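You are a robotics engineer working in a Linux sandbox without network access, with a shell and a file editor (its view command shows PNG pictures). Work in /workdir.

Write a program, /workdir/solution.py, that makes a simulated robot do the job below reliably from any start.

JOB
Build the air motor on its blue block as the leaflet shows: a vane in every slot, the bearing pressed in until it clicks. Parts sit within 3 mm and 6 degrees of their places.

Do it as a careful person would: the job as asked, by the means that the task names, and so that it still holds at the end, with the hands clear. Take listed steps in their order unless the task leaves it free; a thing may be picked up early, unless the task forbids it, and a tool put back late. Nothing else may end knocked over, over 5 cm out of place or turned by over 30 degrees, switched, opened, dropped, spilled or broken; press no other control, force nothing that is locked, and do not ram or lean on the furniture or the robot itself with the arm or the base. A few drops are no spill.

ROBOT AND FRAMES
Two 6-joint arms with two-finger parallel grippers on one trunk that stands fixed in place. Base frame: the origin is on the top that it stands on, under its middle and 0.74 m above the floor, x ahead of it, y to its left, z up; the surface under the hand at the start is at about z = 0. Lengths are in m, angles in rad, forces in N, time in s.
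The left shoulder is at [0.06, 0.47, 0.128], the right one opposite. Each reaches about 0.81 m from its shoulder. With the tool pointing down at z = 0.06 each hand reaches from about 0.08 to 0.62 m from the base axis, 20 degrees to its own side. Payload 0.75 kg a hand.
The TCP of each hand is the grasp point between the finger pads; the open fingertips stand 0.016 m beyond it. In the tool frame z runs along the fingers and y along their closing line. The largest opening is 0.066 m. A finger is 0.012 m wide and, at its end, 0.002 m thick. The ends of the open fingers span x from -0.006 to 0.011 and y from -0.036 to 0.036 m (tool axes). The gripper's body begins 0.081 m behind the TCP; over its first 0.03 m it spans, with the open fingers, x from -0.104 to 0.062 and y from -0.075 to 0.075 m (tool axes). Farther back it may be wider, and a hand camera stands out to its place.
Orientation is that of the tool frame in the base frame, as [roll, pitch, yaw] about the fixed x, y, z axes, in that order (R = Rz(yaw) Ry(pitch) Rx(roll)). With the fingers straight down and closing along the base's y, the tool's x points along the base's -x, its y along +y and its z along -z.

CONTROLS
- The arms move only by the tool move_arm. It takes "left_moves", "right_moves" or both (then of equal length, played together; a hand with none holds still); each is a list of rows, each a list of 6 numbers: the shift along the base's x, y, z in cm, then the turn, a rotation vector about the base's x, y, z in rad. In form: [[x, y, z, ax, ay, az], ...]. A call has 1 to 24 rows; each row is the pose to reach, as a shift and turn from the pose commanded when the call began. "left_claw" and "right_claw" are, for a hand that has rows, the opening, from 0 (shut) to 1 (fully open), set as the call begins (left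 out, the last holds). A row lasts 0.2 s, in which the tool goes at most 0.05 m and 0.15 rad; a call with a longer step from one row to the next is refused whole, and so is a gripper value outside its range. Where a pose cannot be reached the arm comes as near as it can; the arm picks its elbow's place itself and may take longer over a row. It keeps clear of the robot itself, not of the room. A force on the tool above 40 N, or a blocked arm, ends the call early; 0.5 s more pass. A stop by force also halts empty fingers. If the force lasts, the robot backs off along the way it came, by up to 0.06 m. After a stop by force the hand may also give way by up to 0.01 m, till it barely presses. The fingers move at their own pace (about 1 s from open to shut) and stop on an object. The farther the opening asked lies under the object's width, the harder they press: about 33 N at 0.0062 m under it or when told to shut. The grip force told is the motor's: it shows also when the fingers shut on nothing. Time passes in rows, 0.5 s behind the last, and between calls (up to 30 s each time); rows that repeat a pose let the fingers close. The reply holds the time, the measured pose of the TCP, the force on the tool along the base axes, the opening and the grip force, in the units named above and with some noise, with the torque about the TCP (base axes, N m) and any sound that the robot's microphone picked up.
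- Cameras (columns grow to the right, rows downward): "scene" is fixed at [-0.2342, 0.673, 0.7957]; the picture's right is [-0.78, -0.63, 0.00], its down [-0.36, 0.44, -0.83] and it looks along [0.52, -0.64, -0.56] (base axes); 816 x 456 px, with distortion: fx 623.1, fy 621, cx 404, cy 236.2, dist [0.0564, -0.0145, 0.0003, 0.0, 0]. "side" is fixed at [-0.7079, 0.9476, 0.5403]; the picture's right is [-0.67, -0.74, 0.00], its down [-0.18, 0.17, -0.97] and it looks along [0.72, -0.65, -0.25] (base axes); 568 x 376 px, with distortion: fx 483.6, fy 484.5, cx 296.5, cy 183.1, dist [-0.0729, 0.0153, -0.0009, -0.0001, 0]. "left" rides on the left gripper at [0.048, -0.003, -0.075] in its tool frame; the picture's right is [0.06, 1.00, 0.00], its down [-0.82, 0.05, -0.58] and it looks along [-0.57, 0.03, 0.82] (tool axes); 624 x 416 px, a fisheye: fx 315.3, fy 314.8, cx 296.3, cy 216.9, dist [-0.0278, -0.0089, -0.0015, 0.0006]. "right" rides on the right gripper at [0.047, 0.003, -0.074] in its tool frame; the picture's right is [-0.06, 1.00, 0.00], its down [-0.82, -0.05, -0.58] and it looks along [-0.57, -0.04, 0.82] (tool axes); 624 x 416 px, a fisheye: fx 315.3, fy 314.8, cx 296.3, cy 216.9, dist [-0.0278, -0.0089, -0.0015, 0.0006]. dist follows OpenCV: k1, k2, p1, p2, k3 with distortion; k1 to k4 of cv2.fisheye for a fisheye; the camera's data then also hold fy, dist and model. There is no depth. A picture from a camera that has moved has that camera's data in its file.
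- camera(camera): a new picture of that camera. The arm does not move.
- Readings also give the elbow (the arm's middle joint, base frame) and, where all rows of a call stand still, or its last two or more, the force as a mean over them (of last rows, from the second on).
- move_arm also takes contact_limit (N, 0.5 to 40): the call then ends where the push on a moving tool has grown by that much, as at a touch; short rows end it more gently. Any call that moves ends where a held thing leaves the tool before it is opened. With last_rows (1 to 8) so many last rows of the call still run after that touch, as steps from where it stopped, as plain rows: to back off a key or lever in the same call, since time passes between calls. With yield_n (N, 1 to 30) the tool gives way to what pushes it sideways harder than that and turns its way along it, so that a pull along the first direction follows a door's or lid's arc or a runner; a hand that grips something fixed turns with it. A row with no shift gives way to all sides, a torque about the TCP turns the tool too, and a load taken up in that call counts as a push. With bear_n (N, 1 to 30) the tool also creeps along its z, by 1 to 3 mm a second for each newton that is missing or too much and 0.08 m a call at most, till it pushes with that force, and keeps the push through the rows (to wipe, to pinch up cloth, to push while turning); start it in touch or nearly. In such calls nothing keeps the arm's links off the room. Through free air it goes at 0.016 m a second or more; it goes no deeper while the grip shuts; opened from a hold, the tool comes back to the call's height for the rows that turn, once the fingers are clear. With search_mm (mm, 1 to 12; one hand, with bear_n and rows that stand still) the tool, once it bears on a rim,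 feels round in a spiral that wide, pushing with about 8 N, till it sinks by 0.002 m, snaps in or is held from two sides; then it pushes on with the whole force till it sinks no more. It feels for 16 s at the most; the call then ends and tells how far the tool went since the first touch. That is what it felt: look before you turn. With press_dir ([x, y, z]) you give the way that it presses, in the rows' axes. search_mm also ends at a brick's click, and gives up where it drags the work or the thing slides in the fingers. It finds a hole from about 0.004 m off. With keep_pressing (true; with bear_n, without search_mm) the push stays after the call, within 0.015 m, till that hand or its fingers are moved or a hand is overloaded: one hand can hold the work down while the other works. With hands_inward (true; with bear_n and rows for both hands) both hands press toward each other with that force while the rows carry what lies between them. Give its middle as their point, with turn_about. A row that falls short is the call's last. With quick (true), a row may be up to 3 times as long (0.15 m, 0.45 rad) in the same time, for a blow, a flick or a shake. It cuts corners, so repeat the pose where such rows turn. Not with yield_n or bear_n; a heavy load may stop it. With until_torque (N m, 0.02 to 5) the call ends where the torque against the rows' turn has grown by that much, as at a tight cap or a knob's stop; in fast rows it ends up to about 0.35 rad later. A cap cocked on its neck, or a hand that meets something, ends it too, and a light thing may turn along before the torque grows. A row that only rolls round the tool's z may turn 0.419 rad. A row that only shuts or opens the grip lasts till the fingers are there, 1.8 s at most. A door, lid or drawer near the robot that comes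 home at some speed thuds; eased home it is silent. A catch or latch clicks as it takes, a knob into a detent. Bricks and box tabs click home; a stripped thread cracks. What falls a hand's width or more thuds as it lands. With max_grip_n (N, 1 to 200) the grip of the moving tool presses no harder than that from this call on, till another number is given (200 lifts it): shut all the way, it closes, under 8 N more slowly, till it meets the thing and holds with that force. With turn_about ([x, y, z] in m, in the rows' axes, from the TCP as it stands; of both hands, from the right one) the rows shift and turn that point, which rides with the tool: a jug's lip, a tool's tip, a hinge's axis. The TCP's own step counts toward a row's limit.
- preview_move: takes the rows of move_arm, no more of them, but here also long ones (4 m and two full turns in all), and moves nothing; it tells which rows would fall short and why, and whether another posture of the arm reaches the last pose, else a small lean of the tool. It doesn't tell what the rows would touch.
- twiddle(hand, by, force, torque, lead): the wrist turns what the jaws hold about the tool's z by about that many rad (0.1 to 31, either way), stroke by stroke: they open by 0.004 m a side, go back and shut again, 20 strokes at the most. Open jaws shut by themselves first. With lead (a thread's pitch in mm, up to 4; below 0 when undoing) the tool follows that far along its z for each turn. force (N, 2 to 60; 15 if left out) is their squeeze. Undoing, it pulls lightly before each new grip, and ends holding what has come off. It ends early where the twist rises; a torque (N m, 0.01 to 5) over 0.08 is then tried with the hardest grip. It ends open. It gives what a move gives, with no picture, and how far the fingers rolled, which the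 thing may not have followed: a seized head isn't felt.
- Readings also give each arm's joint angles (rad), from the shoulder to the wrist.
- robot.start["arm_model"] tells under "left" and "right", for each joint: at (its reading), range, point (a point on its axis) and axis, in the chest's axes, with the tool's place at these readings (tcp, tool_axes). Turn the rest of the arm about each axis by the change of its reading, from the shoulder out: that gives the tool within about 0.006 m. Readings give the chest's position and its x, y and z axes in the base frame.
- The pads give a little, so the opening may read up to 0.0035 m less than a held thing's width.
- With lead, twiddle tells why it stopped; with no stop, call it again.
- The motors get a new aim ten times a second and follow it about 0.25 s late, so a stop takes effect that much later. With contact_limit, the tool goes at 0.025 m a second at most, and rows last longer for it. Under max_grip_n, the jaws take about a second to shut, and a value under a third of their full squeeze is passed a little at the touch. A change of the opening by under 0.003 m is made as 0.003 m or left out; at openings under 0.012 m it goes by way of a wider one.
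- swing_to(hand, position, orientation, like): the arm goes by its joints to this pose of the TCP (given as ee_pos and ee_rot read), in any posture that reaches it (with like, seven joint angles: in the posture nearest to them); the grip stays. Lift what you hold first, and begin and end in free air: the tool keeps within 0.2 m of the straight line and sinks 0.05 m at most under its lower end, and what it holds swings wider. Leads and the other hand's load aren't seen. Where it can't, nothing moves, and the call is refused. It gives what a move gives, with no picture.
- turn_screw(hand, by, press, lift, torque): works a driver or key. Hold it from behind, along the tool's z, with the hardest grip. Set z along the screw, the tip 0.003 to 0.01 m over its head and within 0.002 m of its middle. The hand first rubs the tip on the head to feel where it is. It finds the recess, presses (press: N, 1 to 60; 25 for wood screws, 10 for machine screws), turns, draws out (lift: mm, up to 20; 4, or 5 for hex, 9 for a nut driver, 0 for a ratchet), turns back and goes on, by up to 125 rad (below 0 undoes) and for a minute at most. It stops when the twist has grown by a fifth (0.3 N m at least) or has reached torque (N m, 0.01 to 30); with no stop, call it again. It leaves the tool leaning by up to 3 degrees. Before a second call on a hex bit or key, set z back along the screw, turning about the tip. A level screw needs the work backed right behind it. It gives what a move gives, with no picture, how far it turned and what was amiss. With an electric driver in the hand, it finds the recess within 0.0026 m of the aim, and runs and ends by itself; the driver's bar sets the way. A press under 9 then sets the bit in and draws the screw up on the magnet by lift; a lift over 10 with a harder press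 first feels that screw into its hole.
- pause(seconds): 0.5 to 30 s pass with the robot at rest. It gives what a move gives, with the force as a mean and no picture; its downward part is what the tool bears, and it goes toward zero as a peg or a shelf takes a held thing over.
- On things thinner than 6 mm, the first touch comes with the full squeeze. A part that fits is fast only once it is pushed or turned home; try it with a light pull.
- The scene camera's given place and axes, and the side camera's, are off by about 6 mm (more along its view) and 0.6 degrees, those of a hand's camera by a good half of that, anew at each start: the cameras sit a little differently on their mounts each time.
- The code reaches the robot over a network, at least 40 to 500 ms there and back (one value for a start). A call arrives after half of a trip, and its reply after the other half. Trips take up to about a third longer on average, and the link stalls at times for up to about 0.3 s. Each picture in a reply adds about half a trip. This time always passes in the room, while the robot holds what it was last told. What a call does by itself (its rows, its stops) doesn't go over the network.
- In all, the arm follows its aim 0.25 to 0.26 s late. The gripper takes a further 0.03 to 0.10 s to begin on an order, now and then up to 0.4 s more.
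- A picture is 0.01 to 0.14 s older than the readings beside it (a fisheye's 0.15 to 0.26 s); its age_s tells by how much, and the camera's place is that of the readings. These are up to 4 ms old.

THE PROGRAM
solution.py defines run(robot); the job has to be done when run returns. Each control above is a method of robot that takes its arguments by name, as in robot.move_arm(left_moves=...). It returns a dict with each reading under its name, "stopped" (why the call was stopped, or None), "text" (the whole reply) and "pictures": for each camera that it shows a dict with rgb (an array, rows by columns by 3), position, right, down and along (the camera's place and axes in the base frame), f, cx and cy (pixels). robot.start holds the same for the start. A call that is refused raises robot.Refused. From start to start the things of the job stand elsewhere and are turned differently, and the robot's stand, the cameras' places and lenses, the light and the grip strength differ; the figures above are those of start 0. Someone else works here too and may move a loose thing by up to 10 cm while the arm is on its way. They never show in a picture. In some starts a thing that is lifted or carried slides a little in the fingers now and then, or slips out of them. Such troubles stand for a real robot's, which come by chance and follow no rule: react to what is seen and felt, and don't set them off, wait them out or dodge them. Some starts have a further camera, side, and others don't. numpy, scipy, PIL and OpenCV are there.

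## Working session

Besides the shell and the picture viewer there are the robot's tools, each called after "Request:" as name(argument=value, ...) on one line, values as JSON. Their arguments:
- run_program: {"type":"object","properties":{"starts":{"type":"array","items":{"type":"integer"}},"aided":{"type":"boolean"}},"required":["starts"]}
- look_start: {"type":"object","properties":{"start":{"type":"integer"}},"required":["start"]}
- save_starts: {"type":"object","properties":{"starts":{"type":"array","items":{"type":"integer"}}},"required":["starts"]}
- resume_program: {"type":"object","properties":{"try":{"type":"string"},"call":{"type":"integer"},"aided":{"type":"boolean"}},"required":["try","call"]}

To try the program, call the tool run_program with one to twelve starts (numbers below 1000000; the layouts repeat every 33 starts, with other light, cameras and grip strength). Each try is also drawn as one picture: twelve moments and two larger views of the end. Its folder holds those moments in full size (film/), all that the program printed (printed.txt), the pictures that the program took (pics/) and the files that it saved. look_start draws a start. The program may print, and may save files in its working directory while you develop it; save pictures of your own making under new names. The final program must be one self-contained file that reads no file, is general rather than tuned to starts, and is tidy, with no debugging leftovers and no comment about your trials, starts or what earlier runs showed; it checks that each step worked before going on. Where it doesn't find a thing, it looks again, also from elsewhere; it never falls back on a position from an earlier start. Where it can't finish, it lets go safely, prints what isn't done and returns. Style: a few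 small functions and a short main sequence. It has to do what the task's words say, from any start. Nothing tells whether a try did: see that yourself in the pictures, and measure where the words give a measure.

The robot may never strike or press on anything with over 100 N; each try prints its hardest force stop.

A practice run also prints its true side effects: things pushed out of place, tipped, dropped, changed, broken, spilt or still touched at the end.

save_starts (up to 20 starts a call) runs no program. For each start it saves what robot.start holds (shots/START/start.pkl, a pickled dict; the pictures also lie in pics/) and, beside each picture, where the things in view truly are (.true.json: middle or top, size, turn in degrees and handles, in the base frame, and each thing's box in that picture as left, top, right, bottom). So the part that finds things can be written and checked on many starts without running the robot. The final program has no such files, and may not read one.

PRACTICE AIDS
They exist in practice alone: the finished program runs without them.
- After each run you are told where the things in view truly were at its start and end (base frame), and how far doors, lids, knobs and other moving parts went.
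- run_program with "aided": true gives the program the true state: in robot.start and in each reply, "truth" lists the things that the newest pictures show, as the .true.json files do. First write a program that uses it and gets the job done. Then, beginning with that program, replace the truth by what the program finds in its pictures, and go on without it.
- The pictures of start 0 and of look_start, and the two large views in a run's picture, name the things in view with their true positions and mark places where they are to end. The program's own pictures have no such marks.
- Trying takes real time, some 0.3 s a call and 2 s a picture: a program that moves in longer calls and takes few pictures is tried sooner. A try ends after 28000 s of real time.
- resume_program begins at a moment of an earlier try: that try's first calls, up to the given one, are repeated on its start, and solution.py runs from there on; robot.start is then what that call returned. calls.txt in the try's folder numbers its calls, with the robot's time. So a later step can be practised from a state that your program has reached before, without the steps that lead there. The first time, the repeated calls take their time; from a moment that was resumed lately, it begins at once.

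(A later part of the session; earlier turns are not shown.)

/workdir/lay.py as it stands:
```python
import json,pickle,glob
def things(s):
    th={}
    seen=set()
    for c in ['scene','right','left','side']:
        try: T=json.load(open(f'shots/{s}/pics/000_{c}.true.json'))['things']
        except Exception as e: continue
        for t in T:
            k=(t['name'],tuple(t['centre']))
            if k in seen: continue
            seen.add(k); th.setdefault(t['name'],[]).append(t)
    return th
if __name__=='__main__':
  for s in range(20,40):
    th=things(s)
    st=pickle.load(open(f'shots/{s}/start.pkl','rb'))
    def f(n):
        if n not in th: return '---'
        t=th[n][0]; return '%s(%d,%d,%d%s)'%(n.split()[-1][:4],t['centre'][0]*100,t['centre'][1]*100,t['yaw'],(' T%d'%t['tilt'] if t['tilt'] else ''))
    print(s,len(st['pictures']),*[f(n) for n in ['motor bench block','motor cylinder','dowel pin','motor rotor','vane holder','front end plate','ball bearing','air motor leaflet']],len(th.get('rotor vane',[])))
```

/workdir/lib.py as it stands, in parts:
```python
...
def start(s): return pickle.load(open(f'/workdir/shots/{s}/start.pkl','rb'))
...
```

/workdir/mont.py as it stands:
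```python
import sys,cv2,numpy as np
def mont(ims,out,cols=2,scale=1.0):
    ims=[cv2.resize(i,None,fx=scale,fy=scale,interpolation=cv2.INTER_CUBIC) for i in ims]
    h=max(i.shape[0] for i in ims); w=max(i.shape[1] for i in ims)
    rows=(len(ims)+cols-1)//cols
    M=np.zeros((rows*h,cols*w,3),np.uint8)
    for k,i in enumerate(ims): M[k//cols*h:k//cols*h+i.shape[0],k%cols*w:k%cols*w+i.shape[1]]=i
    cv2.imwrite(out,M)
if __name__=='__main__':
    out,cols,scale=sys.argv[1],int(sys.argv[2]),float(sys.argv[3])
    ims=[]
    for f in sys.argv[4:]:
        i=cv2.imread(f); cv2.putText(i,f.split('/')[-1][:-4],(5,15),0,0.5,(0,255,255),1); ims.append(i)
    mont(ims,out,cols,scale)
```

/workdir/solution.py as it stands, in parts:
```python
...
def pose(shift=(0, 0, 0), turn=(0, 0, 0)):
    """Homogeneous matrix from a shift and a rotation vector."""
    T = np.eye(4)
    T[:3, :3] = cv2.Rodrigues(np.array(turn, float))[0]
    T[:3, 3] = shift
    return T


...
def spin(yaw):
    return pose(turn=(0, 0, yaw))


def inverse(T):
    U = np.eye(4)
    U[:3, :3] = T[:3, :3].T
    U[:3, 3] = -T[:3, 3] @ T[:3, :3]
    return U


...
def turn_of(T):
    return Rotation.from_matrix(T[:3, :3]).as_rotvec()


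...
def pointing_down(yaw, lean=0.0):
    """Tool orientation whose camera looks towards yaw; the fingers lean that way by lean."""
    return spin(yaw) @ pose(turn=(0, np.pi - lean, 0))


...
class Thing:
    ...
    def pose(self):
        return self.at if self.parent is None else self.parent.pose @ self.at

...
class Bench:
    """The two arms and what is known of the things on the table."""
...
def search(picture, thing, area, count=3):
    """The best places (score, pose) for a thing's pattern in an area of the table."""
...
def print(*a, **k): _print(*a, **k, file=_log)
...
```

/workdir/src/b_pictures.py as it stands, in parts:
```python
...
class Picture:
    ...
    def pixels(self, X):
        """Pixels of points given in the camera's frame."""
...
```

```bash
cd /workdir; cat dry.py; cat t23.py; cat from.sh build.sh; cat dev_hooks.py
```

```text
"""dry.py N..: the whole job with an ideal robot and ideal sight; reports the least room to leaflet / pole / parts."""
import sys, time, traceback
from multiprocessing import Pool
import lib
from lib import *
class Ideal:
    Refused = ValueError
    def __init__(s, n):
        s.start = start(n); s.state = dict(s.start); s.rows = 0; s.calls = 0; s.worst = {}; s.step = ''
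    def move_arm(s, **k):
        side = 'left' if 'left_moves' in k else 'right'; arm = [a for a in s.bench.arms if a.side == side][0]
        T0 = arm.command; s.state = dict(s.state); s.calls += 1; last = T0
        b = s.bench; groups = dict(leaflet=b.leaflet.points, pole=b.obstacles(*b.things))
        if s.travelling: groups['parts'] = np.vstack([t.points for t in b.things if t.known and not t.held and t is not b.leaflet])
        load = [apply(inverse(arm.pose), p.points) for p in b.carried if p.parent is arm]; load = [(p.min(0), p.max(0)) for p in load]
        for row in k[side + '_moves']:
            T = pose(T0[:3, 3] + np.array(row[:3]) / 100); T[:3, :3] = pose(turn=row[3:])[:3, :3] @ T0[:3, :3]; s.rows += 1
            if np.linalg.norm((T - last)[:3, 3]) > 0.05 or np.linalg.norm(turn_of(T @ inverse(last))) > 0.15: s.worst['long'] = (0, s.step)
            last = T; q = joints_for(arm.shoulder, T)
            for name, pts in groups.items():
                if name == 'parts' and T[2, 3] < s.floor: continue
                hand = arm.hand_at(q, arm.errors); P = apply(inverse(hand), pts)
                elbow = apply(pose(arm.shoulder, (0, 0, q[0])) @ pose(turn=(0, q[1], 0)), UPPER_ARM); fore = apply(hand, [0, 0, -HAND]) - elbow
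                along = np.clip((pts - elbow) @ fore / FOREARM ** 2, 0, 1)
                r = min(gap_to_hand(P, arm.opening, arm.opening, load), np.linalg.norm(elbow + along[:, None] * fore - pts, axis=1).min() - 0.04)
                if r < s.worst.get(name, (1,))[0]: s.worst[name] = (r, s.step + '/' + side[0] + '/z%d' % (T[2, 3] * 100))
        s.state[side + '_ee_pos'], s.state[side + '_ee_rot'] = T[:3, 3], Rotation.from_matrix(T[:3, :3]).as_euler('xyz')
        if side + '_claw' in k: s.state[side + '_gripper_width'] = k[side + '_claw'] * OPEN
        s.state.update(stopped=None, heard='snap'); return s.state
def bench_for(n, robot):
    L = layout(n); b = Bench(robot); robot.bench = b
    for t, l in zip(b.things[:8], L.things): t.put(None, l.at, LYING)
    if n % 33 == 4: b.holder.put(None, flat(0.042, -0.184, np.radians(-91)), LYING)
    if not b.leaflet.known:
        scene = Picture(robot.start['pictures']['scene'])
        off = b.block.at[:3, 3] - search(scene, b.block, TABLE)[0][1][:3, 3]
        b.leaflet.put(None, pose(np.clip(off, -0.03, 0.03)) @ search(scene, b.leaflet, TABLE)[0][1], LYING)
    if L.rotor.truth['tilt'] > 45:
        b.rotor.fallen.put(None, L.rotor.at @ spin(-np.pi / 2), LYING); b.rotor.put(b.rotor.fallen, LAID, np.zeros(6))
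    return b
def track(arm, things):
    for t in things: t.found = True
def calibrate(arm, block):
    n = sum(look_at(arm, apply(block.pose, [0, 0, 0.034]), *v) for v in lib.VIEWS)
    if n < 5: NOTES.append('cal%d' % n)
    return block.at
def survey(bench, things):
    views = [outlook(bench, np.array([x, y, 0]), 0) for x, y in OUTLOOKS]
    if not all(views): NOTES.append('views%d' % sum(map(len, views)))
    if things: raise Trouble('lost ' + things[0].name)
def push_home(arm, things, goal, most):
    arm.straight(goal()); return 0.0
def vane_ends(arm):
    for yaw in (None, 0.9, -0.9):
        if yaw is None or look_at(arm, apply(arm.bench.rotor.pose, [0, 0, 0.056]), 0.09, yaw): yield np.full(6, 0.02)
_travel, _plan, _turn = Arm.travel, lib.plan, lib.turn_rotor
def travel(self, T):
    self.robot.travelling, self.robot.floor = True, T[2, 3] + 0.02
    try: _travel(self, T)
    finally: self.robot.travelling = False
def plan(bench, part, *a):
    arm, grip = _plan(bench, part, *a); NOTES.append('%s:%s%d' % (part.name[0], arm.side[0], round((np.pi - tilt_of(grip)) * 10))); return arm, grip
Arm.travel = travel; Arm.holds = lambda s, p: True
NOTES = []
vars(lib).update(track=track, calibrate=calibrate, survey=survey, push_home=push_home, vane_ends=vane_ends, plan=plan, spot=lambda *a: True, clear_view=lambda a: None,
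                 check_held=lambda *a: None, measure_held=lambda arm, things, *a: track(arm, things), FRICTION=np.zeros(6), LAG=np.zeros(6))
def one(n):
    NOTES.clear(); t0 = time.time(); robot = Ideal(n); robot.travelling = False; b = bench_for(n, robot)
    try:
        for arm in b.arms: arm.park()
        for step in STEPS[1:]:
            robot.step = step.__name__; step(b)
        for arm in b.arms: arm.park()
    except Trouble as e: NOTES.append('TROUBLE %s %s' % (robot.step, e))
    except Exception: NOTES.append(traceback.format_exc())
    return '%d rows %d cpu %d ' % (n, robot.rows, time.time() - t0) + ' '.join('%s %d %s' % (k[:4], v[0] * 1e3, v[1]) for k, v in robot.worst.items() if v[0] < 0.02) + ' | ' + ' '.join(NOTES)
if __name__ == '__main__':
    for l in Pool().imap(one, map(int, sys.argv[1:])): print(l, flush=True)
import dry, lib
from lib import *
robot = dry.Ideal(4); b = dry.bench_for(4, robot)
for t in (b.pin, b.cylinder, b.rotor): t.put(b.block, {b.pin: PIN_HOME, b.cylinder: up(.031), b.rotor: up(.0203)}[t], LYING)
for v in b.vanes:
    print('vane', v.pose[:2, 3])
    obstacles = b.obstacles(v)
    for arm in b.arms:
        for yaw in (0, np.pi):
            out = []
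            for lean in np.arange(-0.6, 1.21, 0.15):
                grip = up(v.hold + 0.003 * abs(lean)) @ pointing_down(yaw, lean) @ inverse(TIPS); T = v.pose @ grip
                P = np.array([arm.readings_for(up(h) @ T) for h in (0, .035, .07)]); play = np.minimum(P - LOWEST, HIGHEST - P)
                if np.isnan(play).any(): out.append('nan'); continue
                if play.min() < 0.04: out.append('j%d' % np.argmin(play.min(0))); continue
                out.append('%d' % (1e3 * arm.clearance(P[0], obstacles, (v.width, v.opening))) + '/%.0f' % min(strain(arm, T, obstacles, (v.width, v.opening)), 99))
            print('  ', arm.side[0], int(yaw), out)
#!/bin/bash
# from.sh RUN STEP [UNTIL]: dev build that resumes from checkpoint sSTEP of RUN ('' 0 = from the beginning)
cd /workdir; echo "FROM, UNTIL = ('$1', $2), ${3:-99}" > dev_from.py; ./build.sh dev_hooks.py dev_from.py
if [ -n "$1" ]; then ls -d runs/$1*; grep -h "CHECKPOINT s$2 " runs/$1*/log.txt | sed 's/.*CHECK/CHECK/'; fi
#!/bin/bash
# build.sh [dev files...]: concatenates src/ (+ dev files) into solution.py; with no dev files, lines ending in #D are left out
cd /workdir
if [ $# -eq 0 ]; then cat src/*.py | grep -v '#D$' > solution.py; else cat src/*.py "$@" > solution.py; fi
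python -c "import ast;ast.parse(open('solution.py').read())"
# ---- dev hooks
import pickle, os, base64, zlib
np.set_printoptions(precision=2, suppress=True, linewidth=200)
_adjust = adjust
DEV = dict(n=0, calls=0); LASTSCORE = []
def adjust(picture, things, frames, cov, reaches):
    x, P, counts = _adjust(picture, things, frames, cov, reaches)
    if DEV.get('quiet'): return x, P, counts
    im = cv2.resize(picture.rgb[..., ::-1].astype(np.uint8), None, fx=2, fy=2, interpolation=cv2.INTER_CUBIC)
    o = np.vstack(list(map(placed, frames(x), visible_outlines(things, frames(x)))))
    found, normal, seen, ok = picture.edges(o, 2.5)
    uv = picture.pixels(o[:, :3]); good = ok & (np.abs(np.sum((uv - found) * normal, 1)) < .9)
    for u, s, g in zip(uv, seen, good):
        if s: cv2.circle(im, tuple(int(v) for v in np.round((u + .5) * 2 - .5)), 1, (0, 255, 0) if g else (0, 0, 255), -1)
    DEV['n'] += 1
    cv2.putText(im, '%d c%d' % (DEV['n'], DEV['calls']), (330, 20), 0, .6, (0, 255, 255), 1)
    cv2.imwrite('ov%03d.jpg' % DEV['n'], im, [cv2.IMWRITE_JPEG_QUALITY, 85])
    print('[%d c%d]' % (DEV['n'], DEV['calls']), end='')
    return x, P, counts
class Counting:
    def __init__(s, robot): note_truth(robot.start.get('truth', [])); s.r = robot; s.start = robot.start; s.Refused = robot.Refused
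    def __getattr__(s, name):
        f = getattr(s.r, name)
        def call(*a, **k):
            DEV['calls'] += 1
            if DEV['calls'] > 900 or DEV.get('troubles', 0) > 3: raise RuntimeError('enough')
            import time; t0 = time.time(); out = f(*a, **k); DEV[name] = DEV.get(name, 0) + time.time() - t0
            if out.get('stopped'): print('STOPPED', out['stopped'])
            if name == 'move_arm':
                side = 'left' if 'left_moves' in k else 'right'
                open('moves.txt', 'a').write(repr((DEV['calls'], side, len(k[side + '_moves']), out['time_s'], list(out[side + '_joint angles']), list(out[side + '_ft_force']), list(out[side + '_moment']), bool(out.get('stopped')))) + '\n')
            if 'truth' in out: note_truth(out['truth'])
            for l in out.get('text', '').split('\n'):
                if any(w in l.lower() for w in ('click', 'thud', 'sound', 'crack', 'heard')): print('SOUND', l[:200])
            return out
        return call
    def __reduce__(s): return (int, ())
def truth(robot, name):
    return [t for t in robot.start['truth'] if t['name'] == name]
def true_flat(t, z=0): return flat(t['centre'][0], t['centre'][1], np.radians(t['yaw']), z)
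class _P(pickle.Pickler):
    def persistent_id(s, o):
        if isinstance(o, Counting): return 'robot'
        if callable(o) and globals().get(getattr(o, '__name__', '')) is o: return 'g:' + o.__name__
class _U(pickle.Unpickler):
    def persistent_load(s, k): return s.robot if k == 'robot' else globals()[k[2:]]
def checkpoint(tag, state):
    _P(open('state_%s.pkl' % tag, 'wb')).dump((state, DEV['calls'])); print('CHECKPOINT', tag, 'call', DEV['calls'])
def restore(robot, run, tag):
    import glob
    u = _U(open(sorted(glob.glob('/workdir/runs/%s*/state_%s.pkl' % (run, tag)))[-1], 'rb')); u.robot = robot
    state, DEV['calls'] = u.load(); return state
_log = open('log.txt', 'w', buffering=1)
_print = print
def print(*a, **k): _print(*a, **k, file=_log)
def aided_bench(robot):
    b = Bench(robot)
    for t, name in ((b.block, 'motor bench block'), (b.cylinder, 'motor cylinder'), (b.rotor, 'motor rotor'), (b.plate, 'front end plate'), (b.bearing, 'ball bearing'), (b.holder, 'vane holder'), (b.leaflet, 'air motor leaflet'), (b.stand, 'dowel pin')):
        t.put(None, true_flat(truth(robot, name)[0]), LYING * [5, 5, 1, 1, 1, 2])
    b.stand.at = b.stand.at @ pose((-.038, 0, 0))
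    return b
def said(arm): return [l for l in arm.reply['text'].split('\n') if not l.startswith(('left', 'chest', 'right', 'time'))]
def tell(*names):
    return [(x['name'].split()[-1], [round(v * 1e3) for v in x['centre']], x['yaw'], x['tilt']) for x in DEV.get('truth', []) if any(x['name'].endswith(n) for n in names) and x['centre'][2] > 0.035]

_track, _best_guess = track, best_guess
def best_guess(arm, picture, things, guesses, least, reaches):
    DEV['quiet'] = True
    try: r = _best_guess(arm, picture, things, guesses, least, reaches)
    finally: DEV['quiet'] = False
    if r:
        keep = snapshot(*things)
        for t in things: t.cov = np.eye(6) * 1e-12
        arm.fit(picture, things, (2.5,)); recall(keep)
    return r
def track(arm, things):
    _P(open('tr_%03d.pkl' % (DEV['calls'] + 1), 'wb')).dump((dict(arm=arm, things=things), DEV['calls']))
    return _track(arm, things)

NAMES = dict(block='motor bench block', cylinder='motor cylinder', rotor='motor rotor', bearing='ball bearing', leaflet='air motor leaflet', pin='dowel pin', vane='rotor vane')
NAMES.update({'lying rotor': 'motor rotor', 'front plate': 'front end plate', 'vane holder': 'vane holder', 'pin stand': 'rotor holder'})
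LAST = {}
def note_truth(T):
    DEV['truth'] = T
    for t in T:
        old = LAST.get(t['name'])
        if old and t['name'] != 'rotor vane' and max(old['centre'][2], t['centre'][2]) < .044 and abs(old['centre'][2] - t['centre'][2]) < .003 and np.linalg.norm(np.subtract(old['centre'], t['centre'])) > .008:
            print('MOVED', t['name'], old['centre'], old['yaw'], '->', t['centre'], t['yaw'], t['tilt'])
        LAST[t['name']] = t
def near_truth(thing, at):
    t = LAST.get(NAMES.get(thing.name))
    return round(1e3 * float(np.linalg.norm(at[:2, 3] - t['centre'][:2]))) if t else None
def off_truth(thing):
    t = LAST.get(NAMES.get(thing.name))
    return t and 'true-off %s %.0f' % (np.round(1e3 * (thing.pose[:2, 3] - t['centre'][:2])), np.degrees(wrap(yaw_of(thing.pose) - np.radians(t['yaw']))))
def held_truth(part):
    c = apply(part.pose, [0, 0, part.height / 2]); T = [t for t in DEV.get('truth', []) if t['name'] == NAMES.get(part.name)]
    t = T and min(T, key=lambda t: np.linalg.norm(c - t['centre']))
    return t and 'true %s tilt %d' % (np.round(1e3 * (t['centre'] - c)), t['tilt'])
def in_motor():
    B = LAST.get('motor bench block')
    if not B: return [[]]
    rel = lambda t: apply(inverse(true_flat(B)), t['centre']) * 1e3
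    inside = [t for t in DEV.get('truth', []) if t is not B and np.linalg.norm(rel(t)[:2]) < 35]
    return ['%s %s %d/%d' % (t['name'].split()[-1][:3], np.round(rel(t)).astype(int), np.degrees(wrap(np.radians(t['yaw'] - B['yaw']))), t['tilt']) for t in inside if t['name'] != 'rotor vane'] + [
        sorted((round(rel(t)[2]), round(float(np.hypot(*rel(t)[:2])), 1), t['tilt']) for t in inside if t['name'] == 'rotor vane')]
def small(views):
    import copy
    out = [(p, copy.copy(q)) for p, q in views]
    for _, q in out: q.rgb, q.mask = q.rgb.astype(np.uint8), q.mask.astype(np.uint8)
    return out
def film(bench):
    DEV['troubles'] = DEV.get('troubles', 0) + 1
    cv2.imwrite('trouble%d.jpg' % DEV['calls'], np.asarray(bench.robot.camera(camera='scene')['pictures']['scene']['rgb'])[..., ::-1])
    print('  truth', [(t['name'].split()[-1], np.round(np.array(t['centre']) * 1e3).astype(int).tolist(), t['tilt']) for t in DEV.get('truth', [])])
def refresh(b):
    class R: start = pickle.load(open('/workdir/shots/0/start.pkl', 'rb'))
    fresh = Bench(R)
    for t, f in zip(b.things, fresh.things):
        for k, v in vars(f).items():
            if k not in ('parent', 'at', 'cov', 'fallen') and (k != 'mark' or t is not b.block): setattr(t, k, v)
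        if not hasattr(t, 'fallen'): t.fallen = f.fallen
    return b
_attempt, _Bench, _run = attempt, Bench, run
def attempt(bench, step):
    DEV['step'] = DEV.get('step', -1) + 1
    if DEV['step'] < FROM[1] or DEV['step'] > UNTIL: return
    checkpoint('s%d' % DEV['step'], dict(bench=bench)); print('STEP', step.__name__)
    return _attempt(bench, step)
def run(robot):
    import time, traceback
    robot, t0 = Counting(robot), time.time()
    if FROM[0]:
        b = refresh(restore(robot, FROM[0], 's%d' % FROM[1])['bench'])
        globals()['Bench'] = lambda robot: globals().update(Bench=_Bench) or b
    try: _run(robot)
    except Exception: print(traceback.format_exc())
    print('END', DEV['calls'], round(time.time() - t0), 'cam', round(DEV.get('camera', 0)), 'move', round(DEV.get('move_arm', 0)), 'cpu', round(time.process_time()), in_motor())
```

```bash
cd /workdir && cat > dev_prev.py <<'EOF'

def run(robot):
    np.set_printoptions(precision=3, suppress=True, linewidth=200)
    log = open('log.txt', 'w', buffering=1)
    b = Bench(robot); arm = b.arms[0]
    def preview(poses):
        rows = [[*(100 * (T[:3, 3] - arm.command[:3, 3])), *turn_of(T @ inverse(arm.command))] for T in poses]
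        try: r = robot.preview_move(right_moves=np.array(rows).tolist())
        except robot.Refused as e: return 'REFUSED %s' % e
        return r['text'] + ' KEYS %s' % list(r)
    for yaw in np.radians([90, 45, 0, -45, 135, 180]):
        poses = [pose((0.1, -0.2, 0.15)) @ pointing_down(yaw)] + [pose((0.0, -r, 0.05)) @ pointing_down(yaw) for r in np.arange(0.2, 0.02, -0.01)]
        print('YAW', np.degrees(yaw), preview(poses), file=log)
EOF
./build.sh dev_prev.py 2>&1; cat src/*.py | grep -v '#D$' > solution.py; cat dev_prev.py >> solution.py; python -c "import ast;ast.parse(open('/workdir/solution.py').read())"
```

```text
(no output)
```

Request:
run_program(starts=[4], aided=true)

```text
start 4: the program ran to its end; ended at 1 s after 6 calls; force stops 0; side effects: none; picture: runs/048_start4/film.png
truly, at the start (base frame, m): motor bench block middle [0.16, -0.153, 0.017], turned 112.0 degrees; motor cylinder middle [0.16, 0.152, 0.023], turned 179.0 degrees; dowel pin middle [0.07, 0.217, 0.039], turned -57.0 degrees; motor rotor middle [0.085, 0.098, 0.042], turned -174.0 degrees; rotor vane middle [0.044, -0.094, 0.028], turned -1.0 degrees; rotor vane middle [0.043, -0.13, 0.028], turned -1.0 degrees; rotor vane middle [0.043, -0.166, 0.028], turned -1.0 degrees; rotor vane middle [0.042, -0.202, 0.028], turned -1.0 degrees; rotor vane middle [0.041, -0.238, 0.028], turned -1.0 degrees; rotor vane middle [0.041, -0.274, 0.028], turned -1.0 degrees; front end plate middle [-0.115, -0.004, 0.006], turned -42.0 degrees; ball bearing middle [0.21, 0.01, 0.004], turned -135.0 degrees; rod handle leaflet middle [0.706, 0.32, 0.113], turned 90.0 degrees
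truly, at the end (base frame, m): motor bench block middle [0.16, -0.153, 0.017], turned 112.0 degrees; motor cylinder middle [0.16, 0.152, 0.023], turned 179.0 degrees; dowel pin middle [0.07, 0.217, 0.039], turned -57.0 degrees; motor rotor middle [0.085, 0.098, 0.042], turned -174.0 degrees; rotor vane middle [0.044, -0.094, 0.028], turned -1.0 degrees; rotor vane middle [0.043, -0.13, 0.028], turned -1.0 degrees; rotor vane middle [0.043, -0.166, 0.028], turned -1.0 degrees; rotor vane middle [0.042, -0.202, 0.028], turned -1.0 degrees; rotor vane middle [0.041, -0.238, 0.028], turned -1.0 degrees; rotor vane middle [0.041, -0.274, 0.028], turned -1.0 degrees; front end plate middle [-0.115, -0.004, 0.006], turned -42.0 degrees; ball bearing middle [0.21, 0.01, 0.004], turned -135.0 degrees; rod handle leaflet middle [0.706, 0.32, 0.113], turned 90.0 degrees
```

```bash
cd /workdir && cut -c1-1500 runs/048_start4/log.txt | head -40
```

```text
YAW 90.0 right hand would fall short: row 10, 11, 12, 13, 14, 15, 16, 17, 18, 19 (row 10: the arm would meet the robot's body; short by 0.01 m and 0.0 rad; no clear posture reaches the last pose from here) KEYS ['stopped', 'text', 'right hand would fall short', 'truth', 'pictures']
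YAW 45.0 right hand would fall short: row 15, 16, 17, 18, 19 (row 15: the arm would meet the robot's body; short by 0.01 m and 0.0 rad; no clear posture reaches the last pose from here) KEYS ['stopped', 'text', 'right hand would fall short', 'truth', 'pictures']
YAW 0.0 right hand would fall short: row 13, 14, 15, 16, 17, 18, 19 (row 13: the arm would meet the robot's body; short by 0.005 m and 0.0 rad; no clear posture reaches the last pose from here) KEYS ['stopped', 'text', 'right hand would fall short', 'truth', 'pictures']
YAW -45.0 right hand would fall short: row 14, 15, 16, 17, 18, 19 (row 14: the arm would meet the robot's body; short by 0.006 m and 0.0 rad; no clear posture reaches the last pose from here) KEYS ['stopped', 'text', 'right hand would fall short', 'truth', 'pictures']
YAW 135.0 right hand would fall short: row 14, 15, 16, 17, 18, 19 (row 14: the arm would meet the robot's body; short by 0.011 m and 0.0 rad; no clear posture reaches the last pose from here) KEYS ['stopped', 'text', 'right hand would fall short', 'truth', 'pictures']
YAW 180.0 right hand would fall short: row 13, 14, 15, 16, 17, 18, 19 (row 13: the arm would meet the robot's body; short by 0.005 m and 0.0 rad; no clear posture reaches the last pose from here) KEYS ['stopped', 'text', 'right hand would fall short', 'truth', 'pictures']
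```

```bash
cd /workdir && cat > dev_prev.py <<'EOF'

def run(robot):
    np.set_printoptions(precision=3, suppress=True, linewidth=200)
    log = open('log.txt', 'w', buffering=1)
    b = Bench(robot); arm = b.arms[0]
    def preview(poses):
        rows = [[*(100 * (T[:3, 3] - arm.command[:3, 3])), *turn_of(T @ inverse(arm.command))] for T in poses]
        try: r = robot.preview_move(right_moves=np.array(rows).tolist())
        except robot.Refused as e: return 'REFUSED %s' % e
        return r['text']
    def scan(tag, R, z, bearing):
        rs = np.arange(0.17, 0.02, -0.007)
        u = np.array([np.cos(bearing), np.sin(bearing), 0])
        t = preview([pose((0.1, -0.25, 0.15)) @ R] + [pose(u * r + [0, 0, z]) @ R for r in rs])
        m = re.search(r'\(row (\d+): ([^;]*); short by ([\d.]+)', t)
        print(tag, (round(rs[int(m[1]) - 2] + float(m[3]), 3), int(m[1]), m[2][-22:]) if m else t[:100], file=log)
    for yaw in np.arange(-90, 270, 7.5):
        bearing = -90 if -45 < yaw < 225 else -135
        scan('down %.1f' % yaw, pointing_down(np.radians(yaw + bearing + 90)), 0.05, np.radians(bearing))
    for z in (0.02, 0.04, 0.06, 0.1, 0.15, 0.2):
        for yaw in (45, 90):
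            scan('z %.2f yaw %d' % (z, yaw), pointing_down(np.radians(yaw)), z, -np.pi / 2)
    for lean in (-0.3, 0.2, 0.4, 0.6, 0.8, 1.0, 1.2):
        for yaw in (90, 45, 0):
          for z in (0.04, 0.15):
            scan('lean %.2f yaw %d z %.2f' % (lean, yaw, z), spin(np.pi / 2) @ pose(turn=(0, -lean, 0)) @ pointing_down(np.radians(yaw - 90)), z, -np.pi / 2)
EOF
cat src/*.py | grep -v '#D$' > solution.py; cat dev_prev.py >> solution.py; python -c "import ast;ast.parse(open('/workdir/solution.py').read())"
```

```text
(no output)
```

Request:
run_program(starts=[4], aided=true)

```text
start 4: the program ran to its end; ended at 15 s after 102 calls; force stops 0; side effects: none; picture: runs/049_start4/film.png
truly, at the start (base frame, m): motor bench block middle [0.16, -0.153, 0.017], turned 112.0 degrees; motor cylinder middle [0.16, 0.152, 0.023], turned 179.0 degrees; dowel pin middle [0.07, 0.217, 0.039], turned -57.0 degrees; motor rotor middle [0.085, 0.098, 0.042], turned -174.0 degrees; rotor vane middle [0.044, -0.094, 0.028], turned -1.0 degrees; rotor vane middle [0.043, -0.13, 0.028], turned -1.0 degrees; rotor vane middle [0.043, -0.166, 0.028], turned -1.0 degrees; rotor vane middle [0.042, -0.202, 0.028], turned -1.0 degrees; rotor vane middle [0.041, -0.238, 0.028], turned -1.0 degrees; rotor vane middle [0.041, -0.274, 0.028], turned -1.0 degrees; front end plate middle [-0.115, -0.004, 0.006], turned -42.0 degrees; ball bearing middle [0.21, 0.01, 0.004], turned -135.0 degrees; rod handle leaflet middle [0.706, 0.32, 0.113], turned 90.0 degrees
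truly, at the end (base frame, m): motor bench block middle [0.16, -0.153, 0.017], turned 112.0 degrees; motor cylinder middle [0.16, 0.152, 0.023], turned 179.0 degrees; dowel pin middle [0.07, 0.217, 0.039], turned -57.0 degrees; motor rotor middle [0.085, 0.098, 0.042], turned -174.0 degrees; rotor vane middle [0.044, -0.094, 0.028], turned -1.0 degrees; rotor vane middle [0.043, -0.13, 0.028], turned -1.0 degrees; rotor vane middle [0.043, -0.166, 0.028], turned -1.0 degrees; rotor vane middle [0.042, -0.202, 0.028], turned -1.0 degrees; rotor vane middle [0.041, -0.238, 0.028], turned -1.0 degrees; rotor vane middle [0.041, -0.274, 0.028], turned -1.0 degrees; front end plate middle [-0.115, -0.004, 0.006], turned -42.0 degrees; ball bearing middle [0.21, 0.01, 0.004], turned -135.0 degrees; rod handle leaflet middle [0.706, 0.32, 0.113], turned 90.0 degrees
```

```bash
cd /workdir && sed 's/np.float64//; s/ meet the robot.s body/B/' runs/049_start4/log.txt | cut -c1-90 | paste - - - | cut -c1-200
```

```text
down -90.0 ((0.085), 1, '(1 is at the shoulder)')	down -82.5 ((0.075), 1, '(1 is at the shoulder)')	down -75.0 ((0.064), 1, '(1 is at the shoulder)')
down -67.5 ((0.053), 1, '(1 is at the shoulder)')	down -60.0 ((0.04), 1, '(1 is at the shoulder)')	down -52.5 ((0.027), 1, '(1 is at the shoulder)')
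down -45.0 ((0.416), 2, '(1 is at the shoulder)')	down -37.5 ((0.088), 15, "B")	down -30.0 ((0.092), 14, "B")
down -22.5 ((0.095), 14, "B")	down -15.0 ((0.095), 14, "B")	down -7.5 ((0.096), 14, "B")
down 0.0 ((0.096), 14, "B")	down 7.5 ((0.095), 14, "B")	down 15.0 ((0.096), 14, "B")
down 22.5 ((0.097), 14, "B")	down 30.0 ((0.096), 14, "B")	down 37.5 ((0.09), 14, "B")
down 45.0 ((0.08), 16, "B")	down 52.5 ((0.073), 17, "B")	down 60.0 ((0.068), 18, "B")
down 67.5 ((0.062), 18, "B")	down 75.0 ((0.09), 14, "B")	down 82.5 ((0.119), 10, "B")
down 90.0 ((0.129), 9, "B")	down 97.5 ((0.131), 9, "B")	down 105.0 ((0.13), 9, "B")
down 112.5 ((0.13), 9, "B")	down 120.0 ((0.122), 10, "B")	down 127.5 ((0.107), 12, "B")
down 135.0 ((0.091), 14, "B")	down 142.5 ((0.086), 15, "B")	down 150.0 ((0.092), 14, "B")
down 157.5 ((0.093), 14, "B")	down 165.0 ((0.093), 14, "B")	down 172.5 ((0.094), 14, "B")
down 180.0 ((0.094), 14, "B")	down 187.5 ((0.124), 1, '(1 is at the shoulder)')	down 195.0 ((0.117), 1, '(1 is at the shoulder)')
down 202.5 ((0.11), 1, '(1 is at the shoulder)')	down 210.0 ((0.102), 1, '(1 is at the shoulder)')	down 217.5 ((0.093), 1, '(1 is at the shoulder)')
down 225.0 ((0.088), 15, "B")	down 232.5 ((0.124), 1, '(1 is at the shoulder)')	down 240.0 ((0.117), 1, '(1 is at the shoulder)')
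down 247.5 ((0.11), 1, '(1 is at the shoulder)')	down 255.0 ((0.102), 1, '(1 is at the shoulder)')	down 262.5 ((0.093), 1, '(1 is at the shoulder)')
z 0.02 yaw 45 ((0.097), 14, "B")	z 0.02 yaw 90 ((0.133), 8, "B")	z 0.04 yaw 45 ((0.083), 15, "B")
z 0.04 yaw 90 ((0.131), 8, "B")	z 0.06 yaw 45 ((0.083), 16, "B")	z 0.06 yaw 90 ((0.128), 9, "B")
z 0.10 yaw 45 ((0.088), 15, "B")	z 0.10 yaw 90 ((0.115), 11, "B")	z 0.15 yaw 45 ((0.085), 15, "B")
z 0.15 yaw 90 ((0.047), 20, "B")	z 0.20 yaw 45 ((0.074), 17, "B")	z 0.20 yaw 90 ((0.046), 21, "B")
lean -0.30 yaw 90 z 0.04 ((0.165), 4, "B")	lean -0.30 yaw 90 z 0.15 ((0.13), 9, "B")	lean -0.30 yaw 45 z 0.04 ((0.1), 13, "B")
lean -0.30 yaw 45 z 0.15 ((0.112), 11, "B")	lean -0.30 yaw 0 z 0.04 ((0.125), 9, "B")	lean -0.30 yaw 0 z 0.15 ((0.101), 13, "B")
lean 0.20 yaw 90 z 0.04 ((0.101), 13, "B")	lean 0.20 yaw 90 z 0.15 ((0.034), 22, "B")	lean 0.20 yaw 45 z 0.04 ((0.08), 16, "B")
lean 0.20 yaw 45 z 0.15 ((0.067), 18, "B")	lean 0.20 yaw 0 z 0.04 ((0.094), 14, "B")	lean 0.20 yaw 0 z 0.15 ((0.065), 18, "B")
lean 0.40 yaw 90 z 0.04 ((0.075), 17, "B")	lean 0.40 yaw 90 z 0.15 every row is in reach	lean 0.40 yaw 45 z 0.04 ((0.08), 16, "B")
lean 0.40 yaw 45 z 0.15 ((0.054), 20, "B")	lean 0.40 yaw 0 z 0.04 ((0.094), 14, "B")	lean 0.40 yaw 0 z 0.15 ((0.056), 19, "B")
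lean 0.60 yaw 90 z 0.04 ((0.055), 19, "B")	lean 0.60 yaw 90 z 0.15 every row is in reach	lean 0.60 yaw 45 z 0.04 ((0.08), 16, "B")
lean 0.60 yaw 45 z 0.15 ((0.051), 20, "B")	lean 0.60 yaw 0 z 0.04 ((0.087), 15, "B")	lean 0.60 yaw 0 z 0.15 ((0.055), 19, "B")
lean 0.80 yaw 90 z 0.04 ((0.057), 19, "B")	lean 0.80 yaw 90 z 0.15 ((0.026), 23, "B")	lean 0.80 yaw 45 z 0.04 ((0.187), 2, '(1 is at the shoulder)')
lean 0.80 yaw 45 z 0.15 ((0.05), 20, "B")	lean 0.80 yaw 0 z 0.04 ((0.224), 2, '(1 is at the shoulder)')	lean 0.80 yaw 0 z 0.15 ((0.05), 20, "B")
lean 1.00 yaw 90 z 0.04 ((0.281), 2, 'pose from this posture')	lean 1.00 yaw 90 z 0.15 ((0.028), 23, "B")	lean 1.00 yaw 45 z 0.04 ((0.064), 18, "B")
lean 1.00 yaw 45 z 0.15 ((0.048), 20, "B")	lean 1.00 yaw 0 z 0.04 ((0.066), 18, "B")	lean 1.00 yaw 0 z 0.15 ((0.177), 2, '(1 is at the shoulder)')
lean 1.20 yaw 90 z 0.04 ((0.275), 2, '(1 is at the shoulder)')	lean 1.20 yaw 90 z 0.15 ((0.255), 2, 'pose from this posture')	lean 1.20 yaw 45 z 0.04 ((0.275), 2, '(1 is at the shoulder)')
lean 1.20 yaw 45 z 0.15 ((0.255), 2, 'pose from this posture')	lean 1.20 yaw 0 z 0.04 ((0.276), 2, '(1 is at the shoulder)')	lean 1.20 yaw 0 z 0.15 ((0.254), 2, 'pose from this posture')
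```

```bash
cd /workdir && python -c "
import cv2, numpy as np
a=cv2.imread('shots/4/pics/000_scene.png'); b=cv2.imread('start0/pics/000_side.png')
a=cv2.resize(a,None,fx=1.5,fy=1.5,interpolation=cv2.INTER_CUBIC); b=cv2.resize(b,(a.shape[1],int(b.shape[0]*a.shape[1]/b.shape[1])),interpolation=cv2.INTER_CUBIC)
cv2.imwrite('v/a.png',np.vstack([a,b]))"; ls shots/4/pics
```

```text
000_left.json
000_left.png
000_left.true.json
000_right.json
000_right.png
000_right.true.json
000_scene.json
000_scene.png
000_scene.true.json
000_side.json
000_side.png
000_side.true.json
```

View /workdir/v/a.png

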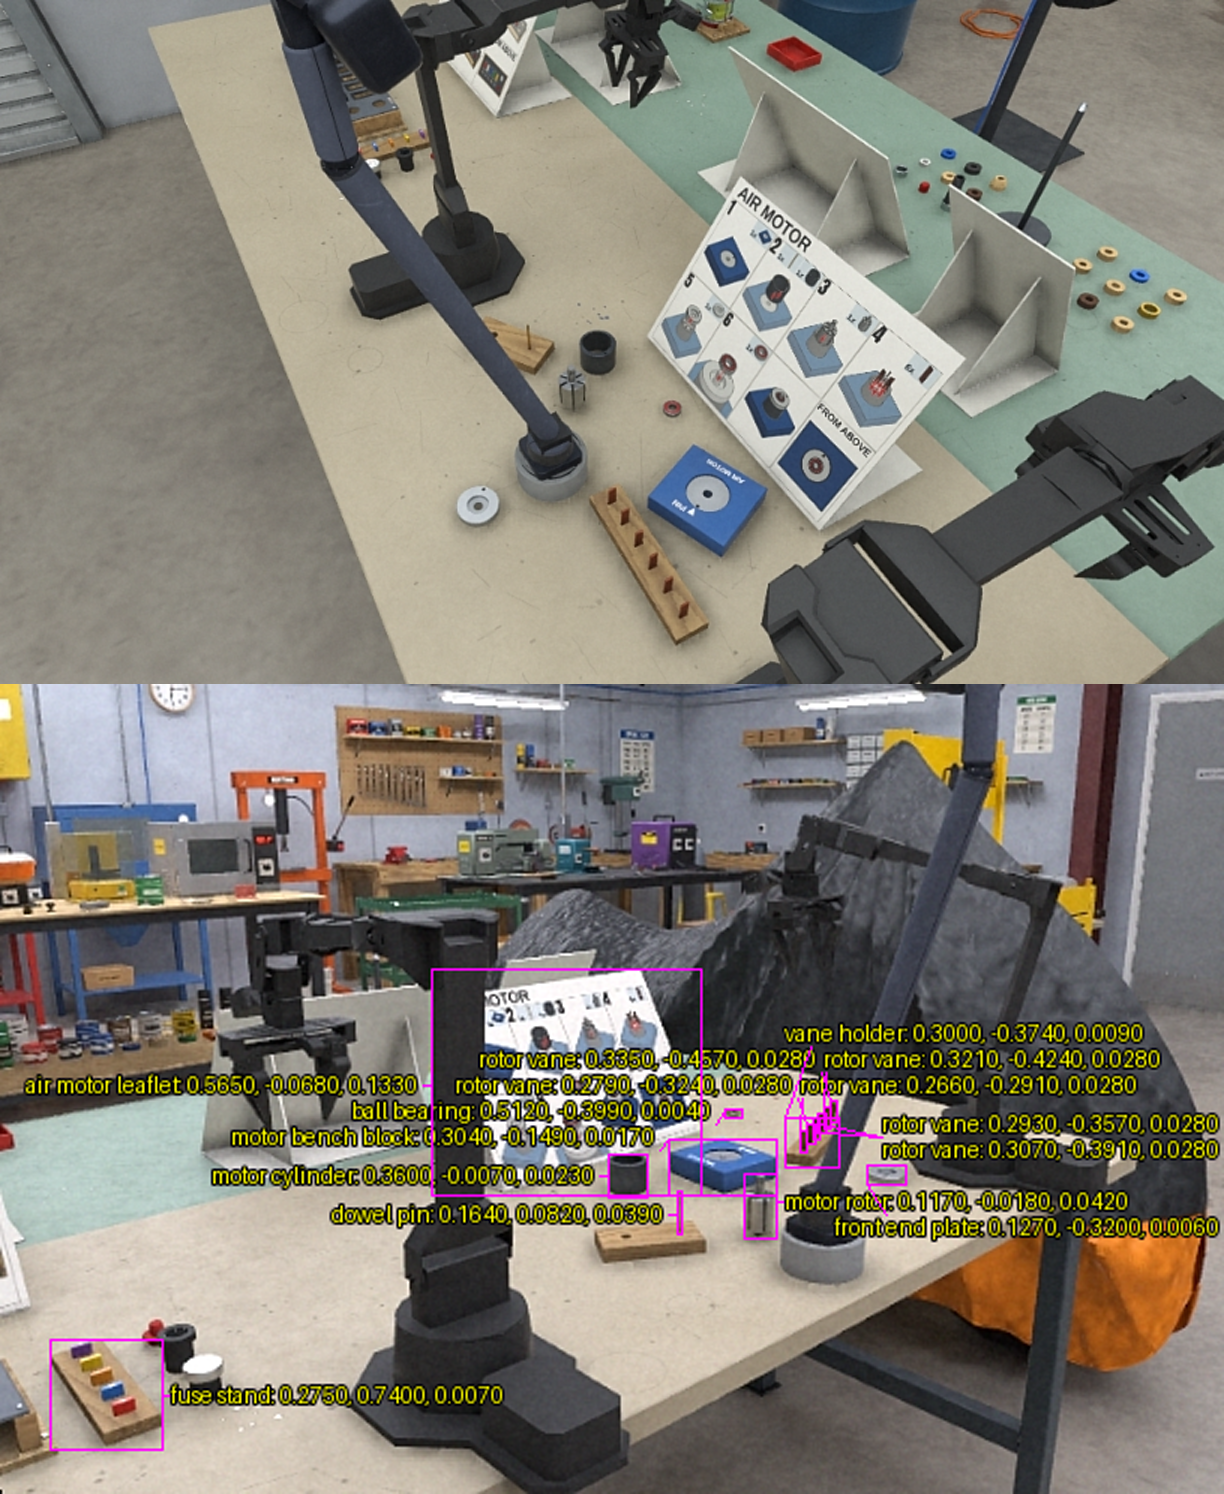

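```bash
cd /workdir && cat lib.py | head -60; cat > t24.py <<'EOF'
from lib import *
def hit(pic, uv):
    xy = (np.array(uv) - pic.middle) / pic.focal
    for _ in range(5):
        xy = xy + (np.array(uv) - pic.pixels(np.array([*xy, 1.0]))) / pic.focal
    d = pic.eye[:3, :3] @ [*xy, 1]; e = pic.eye[:3, 3]
    return e - d * e[1] / d[1]
s = Picture(start(0)['pictures']['side']); k = 1224 / 568
for uv in ((825, 511), (900, 300), (972, 88), (985, 5)): print(hit(s, np.array(uv) / k))
s = Picture(start(4)['pictures']['scene'])
for uv in ((548, 425), (445, 300), (343, 168), (305, 50)): print(hit(s, np.array(uv) / 1.5))
EOF
python t24.py
```

```text
import glob,pickle,json
LASTSCORE=[]; exec(''.join(l for f in sorted(glob.glob('/workdir/src/*.py')) for l in open(f) if not l.rstrip().endswith('#D') or 'LASTSCORE' in l))
from mont import mont
from lay import things as true_things
np.set_printoptions(precision=2,suppress=True,linewidth=180)
def start(s): return pickle.load(open(f'/workdir/shots/{s}/start.pkl','rb'))
def draw(pic,uvs,scale=2,crop=None):
    im=cv2.resize(pic.rgb[...,::-1].astype(np.uint8),None,fx=scale,fy=scale,interpolation=cv2.INTER_CUBIC)
    for k,uv in enumerate(uvs):
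        for u in uv:
            if np.all(np.abs(u)<5000): cv2.circle(im,tuple(int(x) for x in np.round((u+.5)*scale-.5)),1,[(0,255,0),(0,0,255),(0,255,255),(255,0,255)][k%4],-1)
    if crop is not None: im=im[int(crop[1]*scale):int(crop[3]*scale),int(crop[0]*scale):int(crop[2]*scale)]
    return im
def tflat(t,z=0): return flat(t['centre'][0],t['centre'][1],np.radians(t['yaw']),z)
class _U(pickle.Unpickler):
    def persistent_load(s,k): return None if k=='robot' else globals()[k[2:]]
def load(run,tag):
    st=_U(open(sorted(glob.glob(f'/workdir/runs/{run}*/state_{tag}.pkl'))[-1],'rb')).load()[0]
    for p in [v[1] for v in st.get('views',[])]+st.get('pics',[])+([st['scene']] if 'scene' in st else []): p.rgb=p.rgb.astype(np.float32); p.mask=p.mask.astype(np.float32)
    return st
class Fake:
    def __init__(s,n): s.start=start(n)
def layout(n):
    """Bench with true places (things hidden in start pictures are taken from the same layout's other shots)."""
    b=Bench(Fake(n)); th=true_things(n)
    extra=json.load(open('/workdir/extra.json')) if glob.glob('/workdir/extra.json') else {}
    for t,name in ((b.block,'motor bench block'),(b.cylinder,'motor cylinder'),(b.rotor,'motor rotor'),(b.plate,'front end plate'),(b.bearing,'ball bearing'),(b.holder,'vane holder'),(b.leaflet,'air motor leaflet'),(b.stand,'dowel pin')):
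        if name in th: t.put(None,tflat(th[name][0]),LYING); t.truth=th[name][0]
    if b.stand.at is not None:
        b.stand.at=b.stand.at@pose((-.038,0,0)); b.pin.put(b.stand,pose((.038,0,.005)),LYING)
    if b.holder.at is not None:
        for k,v in enumerate(b.vanes): v.put(b.holder,flat(0.036*(k-2.5),0,np.pi/2,0.006),LYING)
    for t, v in ((b.pin, (4, 68, 27, 24)), (b.cylinder, (58, 45, 30, 66)), (b.rotor, (12, 83, 70, 34)), (b.plate, (57.5, 12, 6.5, 66)), (b.bearing, (28, 8, 6, 46)), *[(v, (3, 44, 36, 20)) for v in b.vanes]):
        t.width, t.height, t.hold, t.opening = np.array(v) * MM
    return b
def shot(run, call):
    """camera data of a call of a run"""
    import os
    run=sorted(glob.glob('/workdir/runs/'+run+'*'))[-1]
    calls=[int(l.split()[0]) for l in open(run+'/calls.txt') if l.split()[-1]=='camera']
    files=[f for f in sorted(glob.glob(run+'/pics/*.png')) if not os.path.basename(f).startswith('000')]
    f=files[calls[-len(files):].index(call)]
    d=json.load(open(f[:-4]+'.json')); d['rgb']=cv2.imread(f)[...,::-1]; return d
class Replay:
    def __init__(s,d): s.d=d
    def camera(s,camera): return dict(pictures={camera:s.d})
[0.  0.  0.1]
[-0.08  0.    0.36]
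[-0.15  0.    0.58]
[-0.16  0.    0.66]
[-0.01  0.    0.1 ]
[-0.11  0.    0.38]
[-0.17  0.    0.56]
[-0.17  0.    0.66]
```

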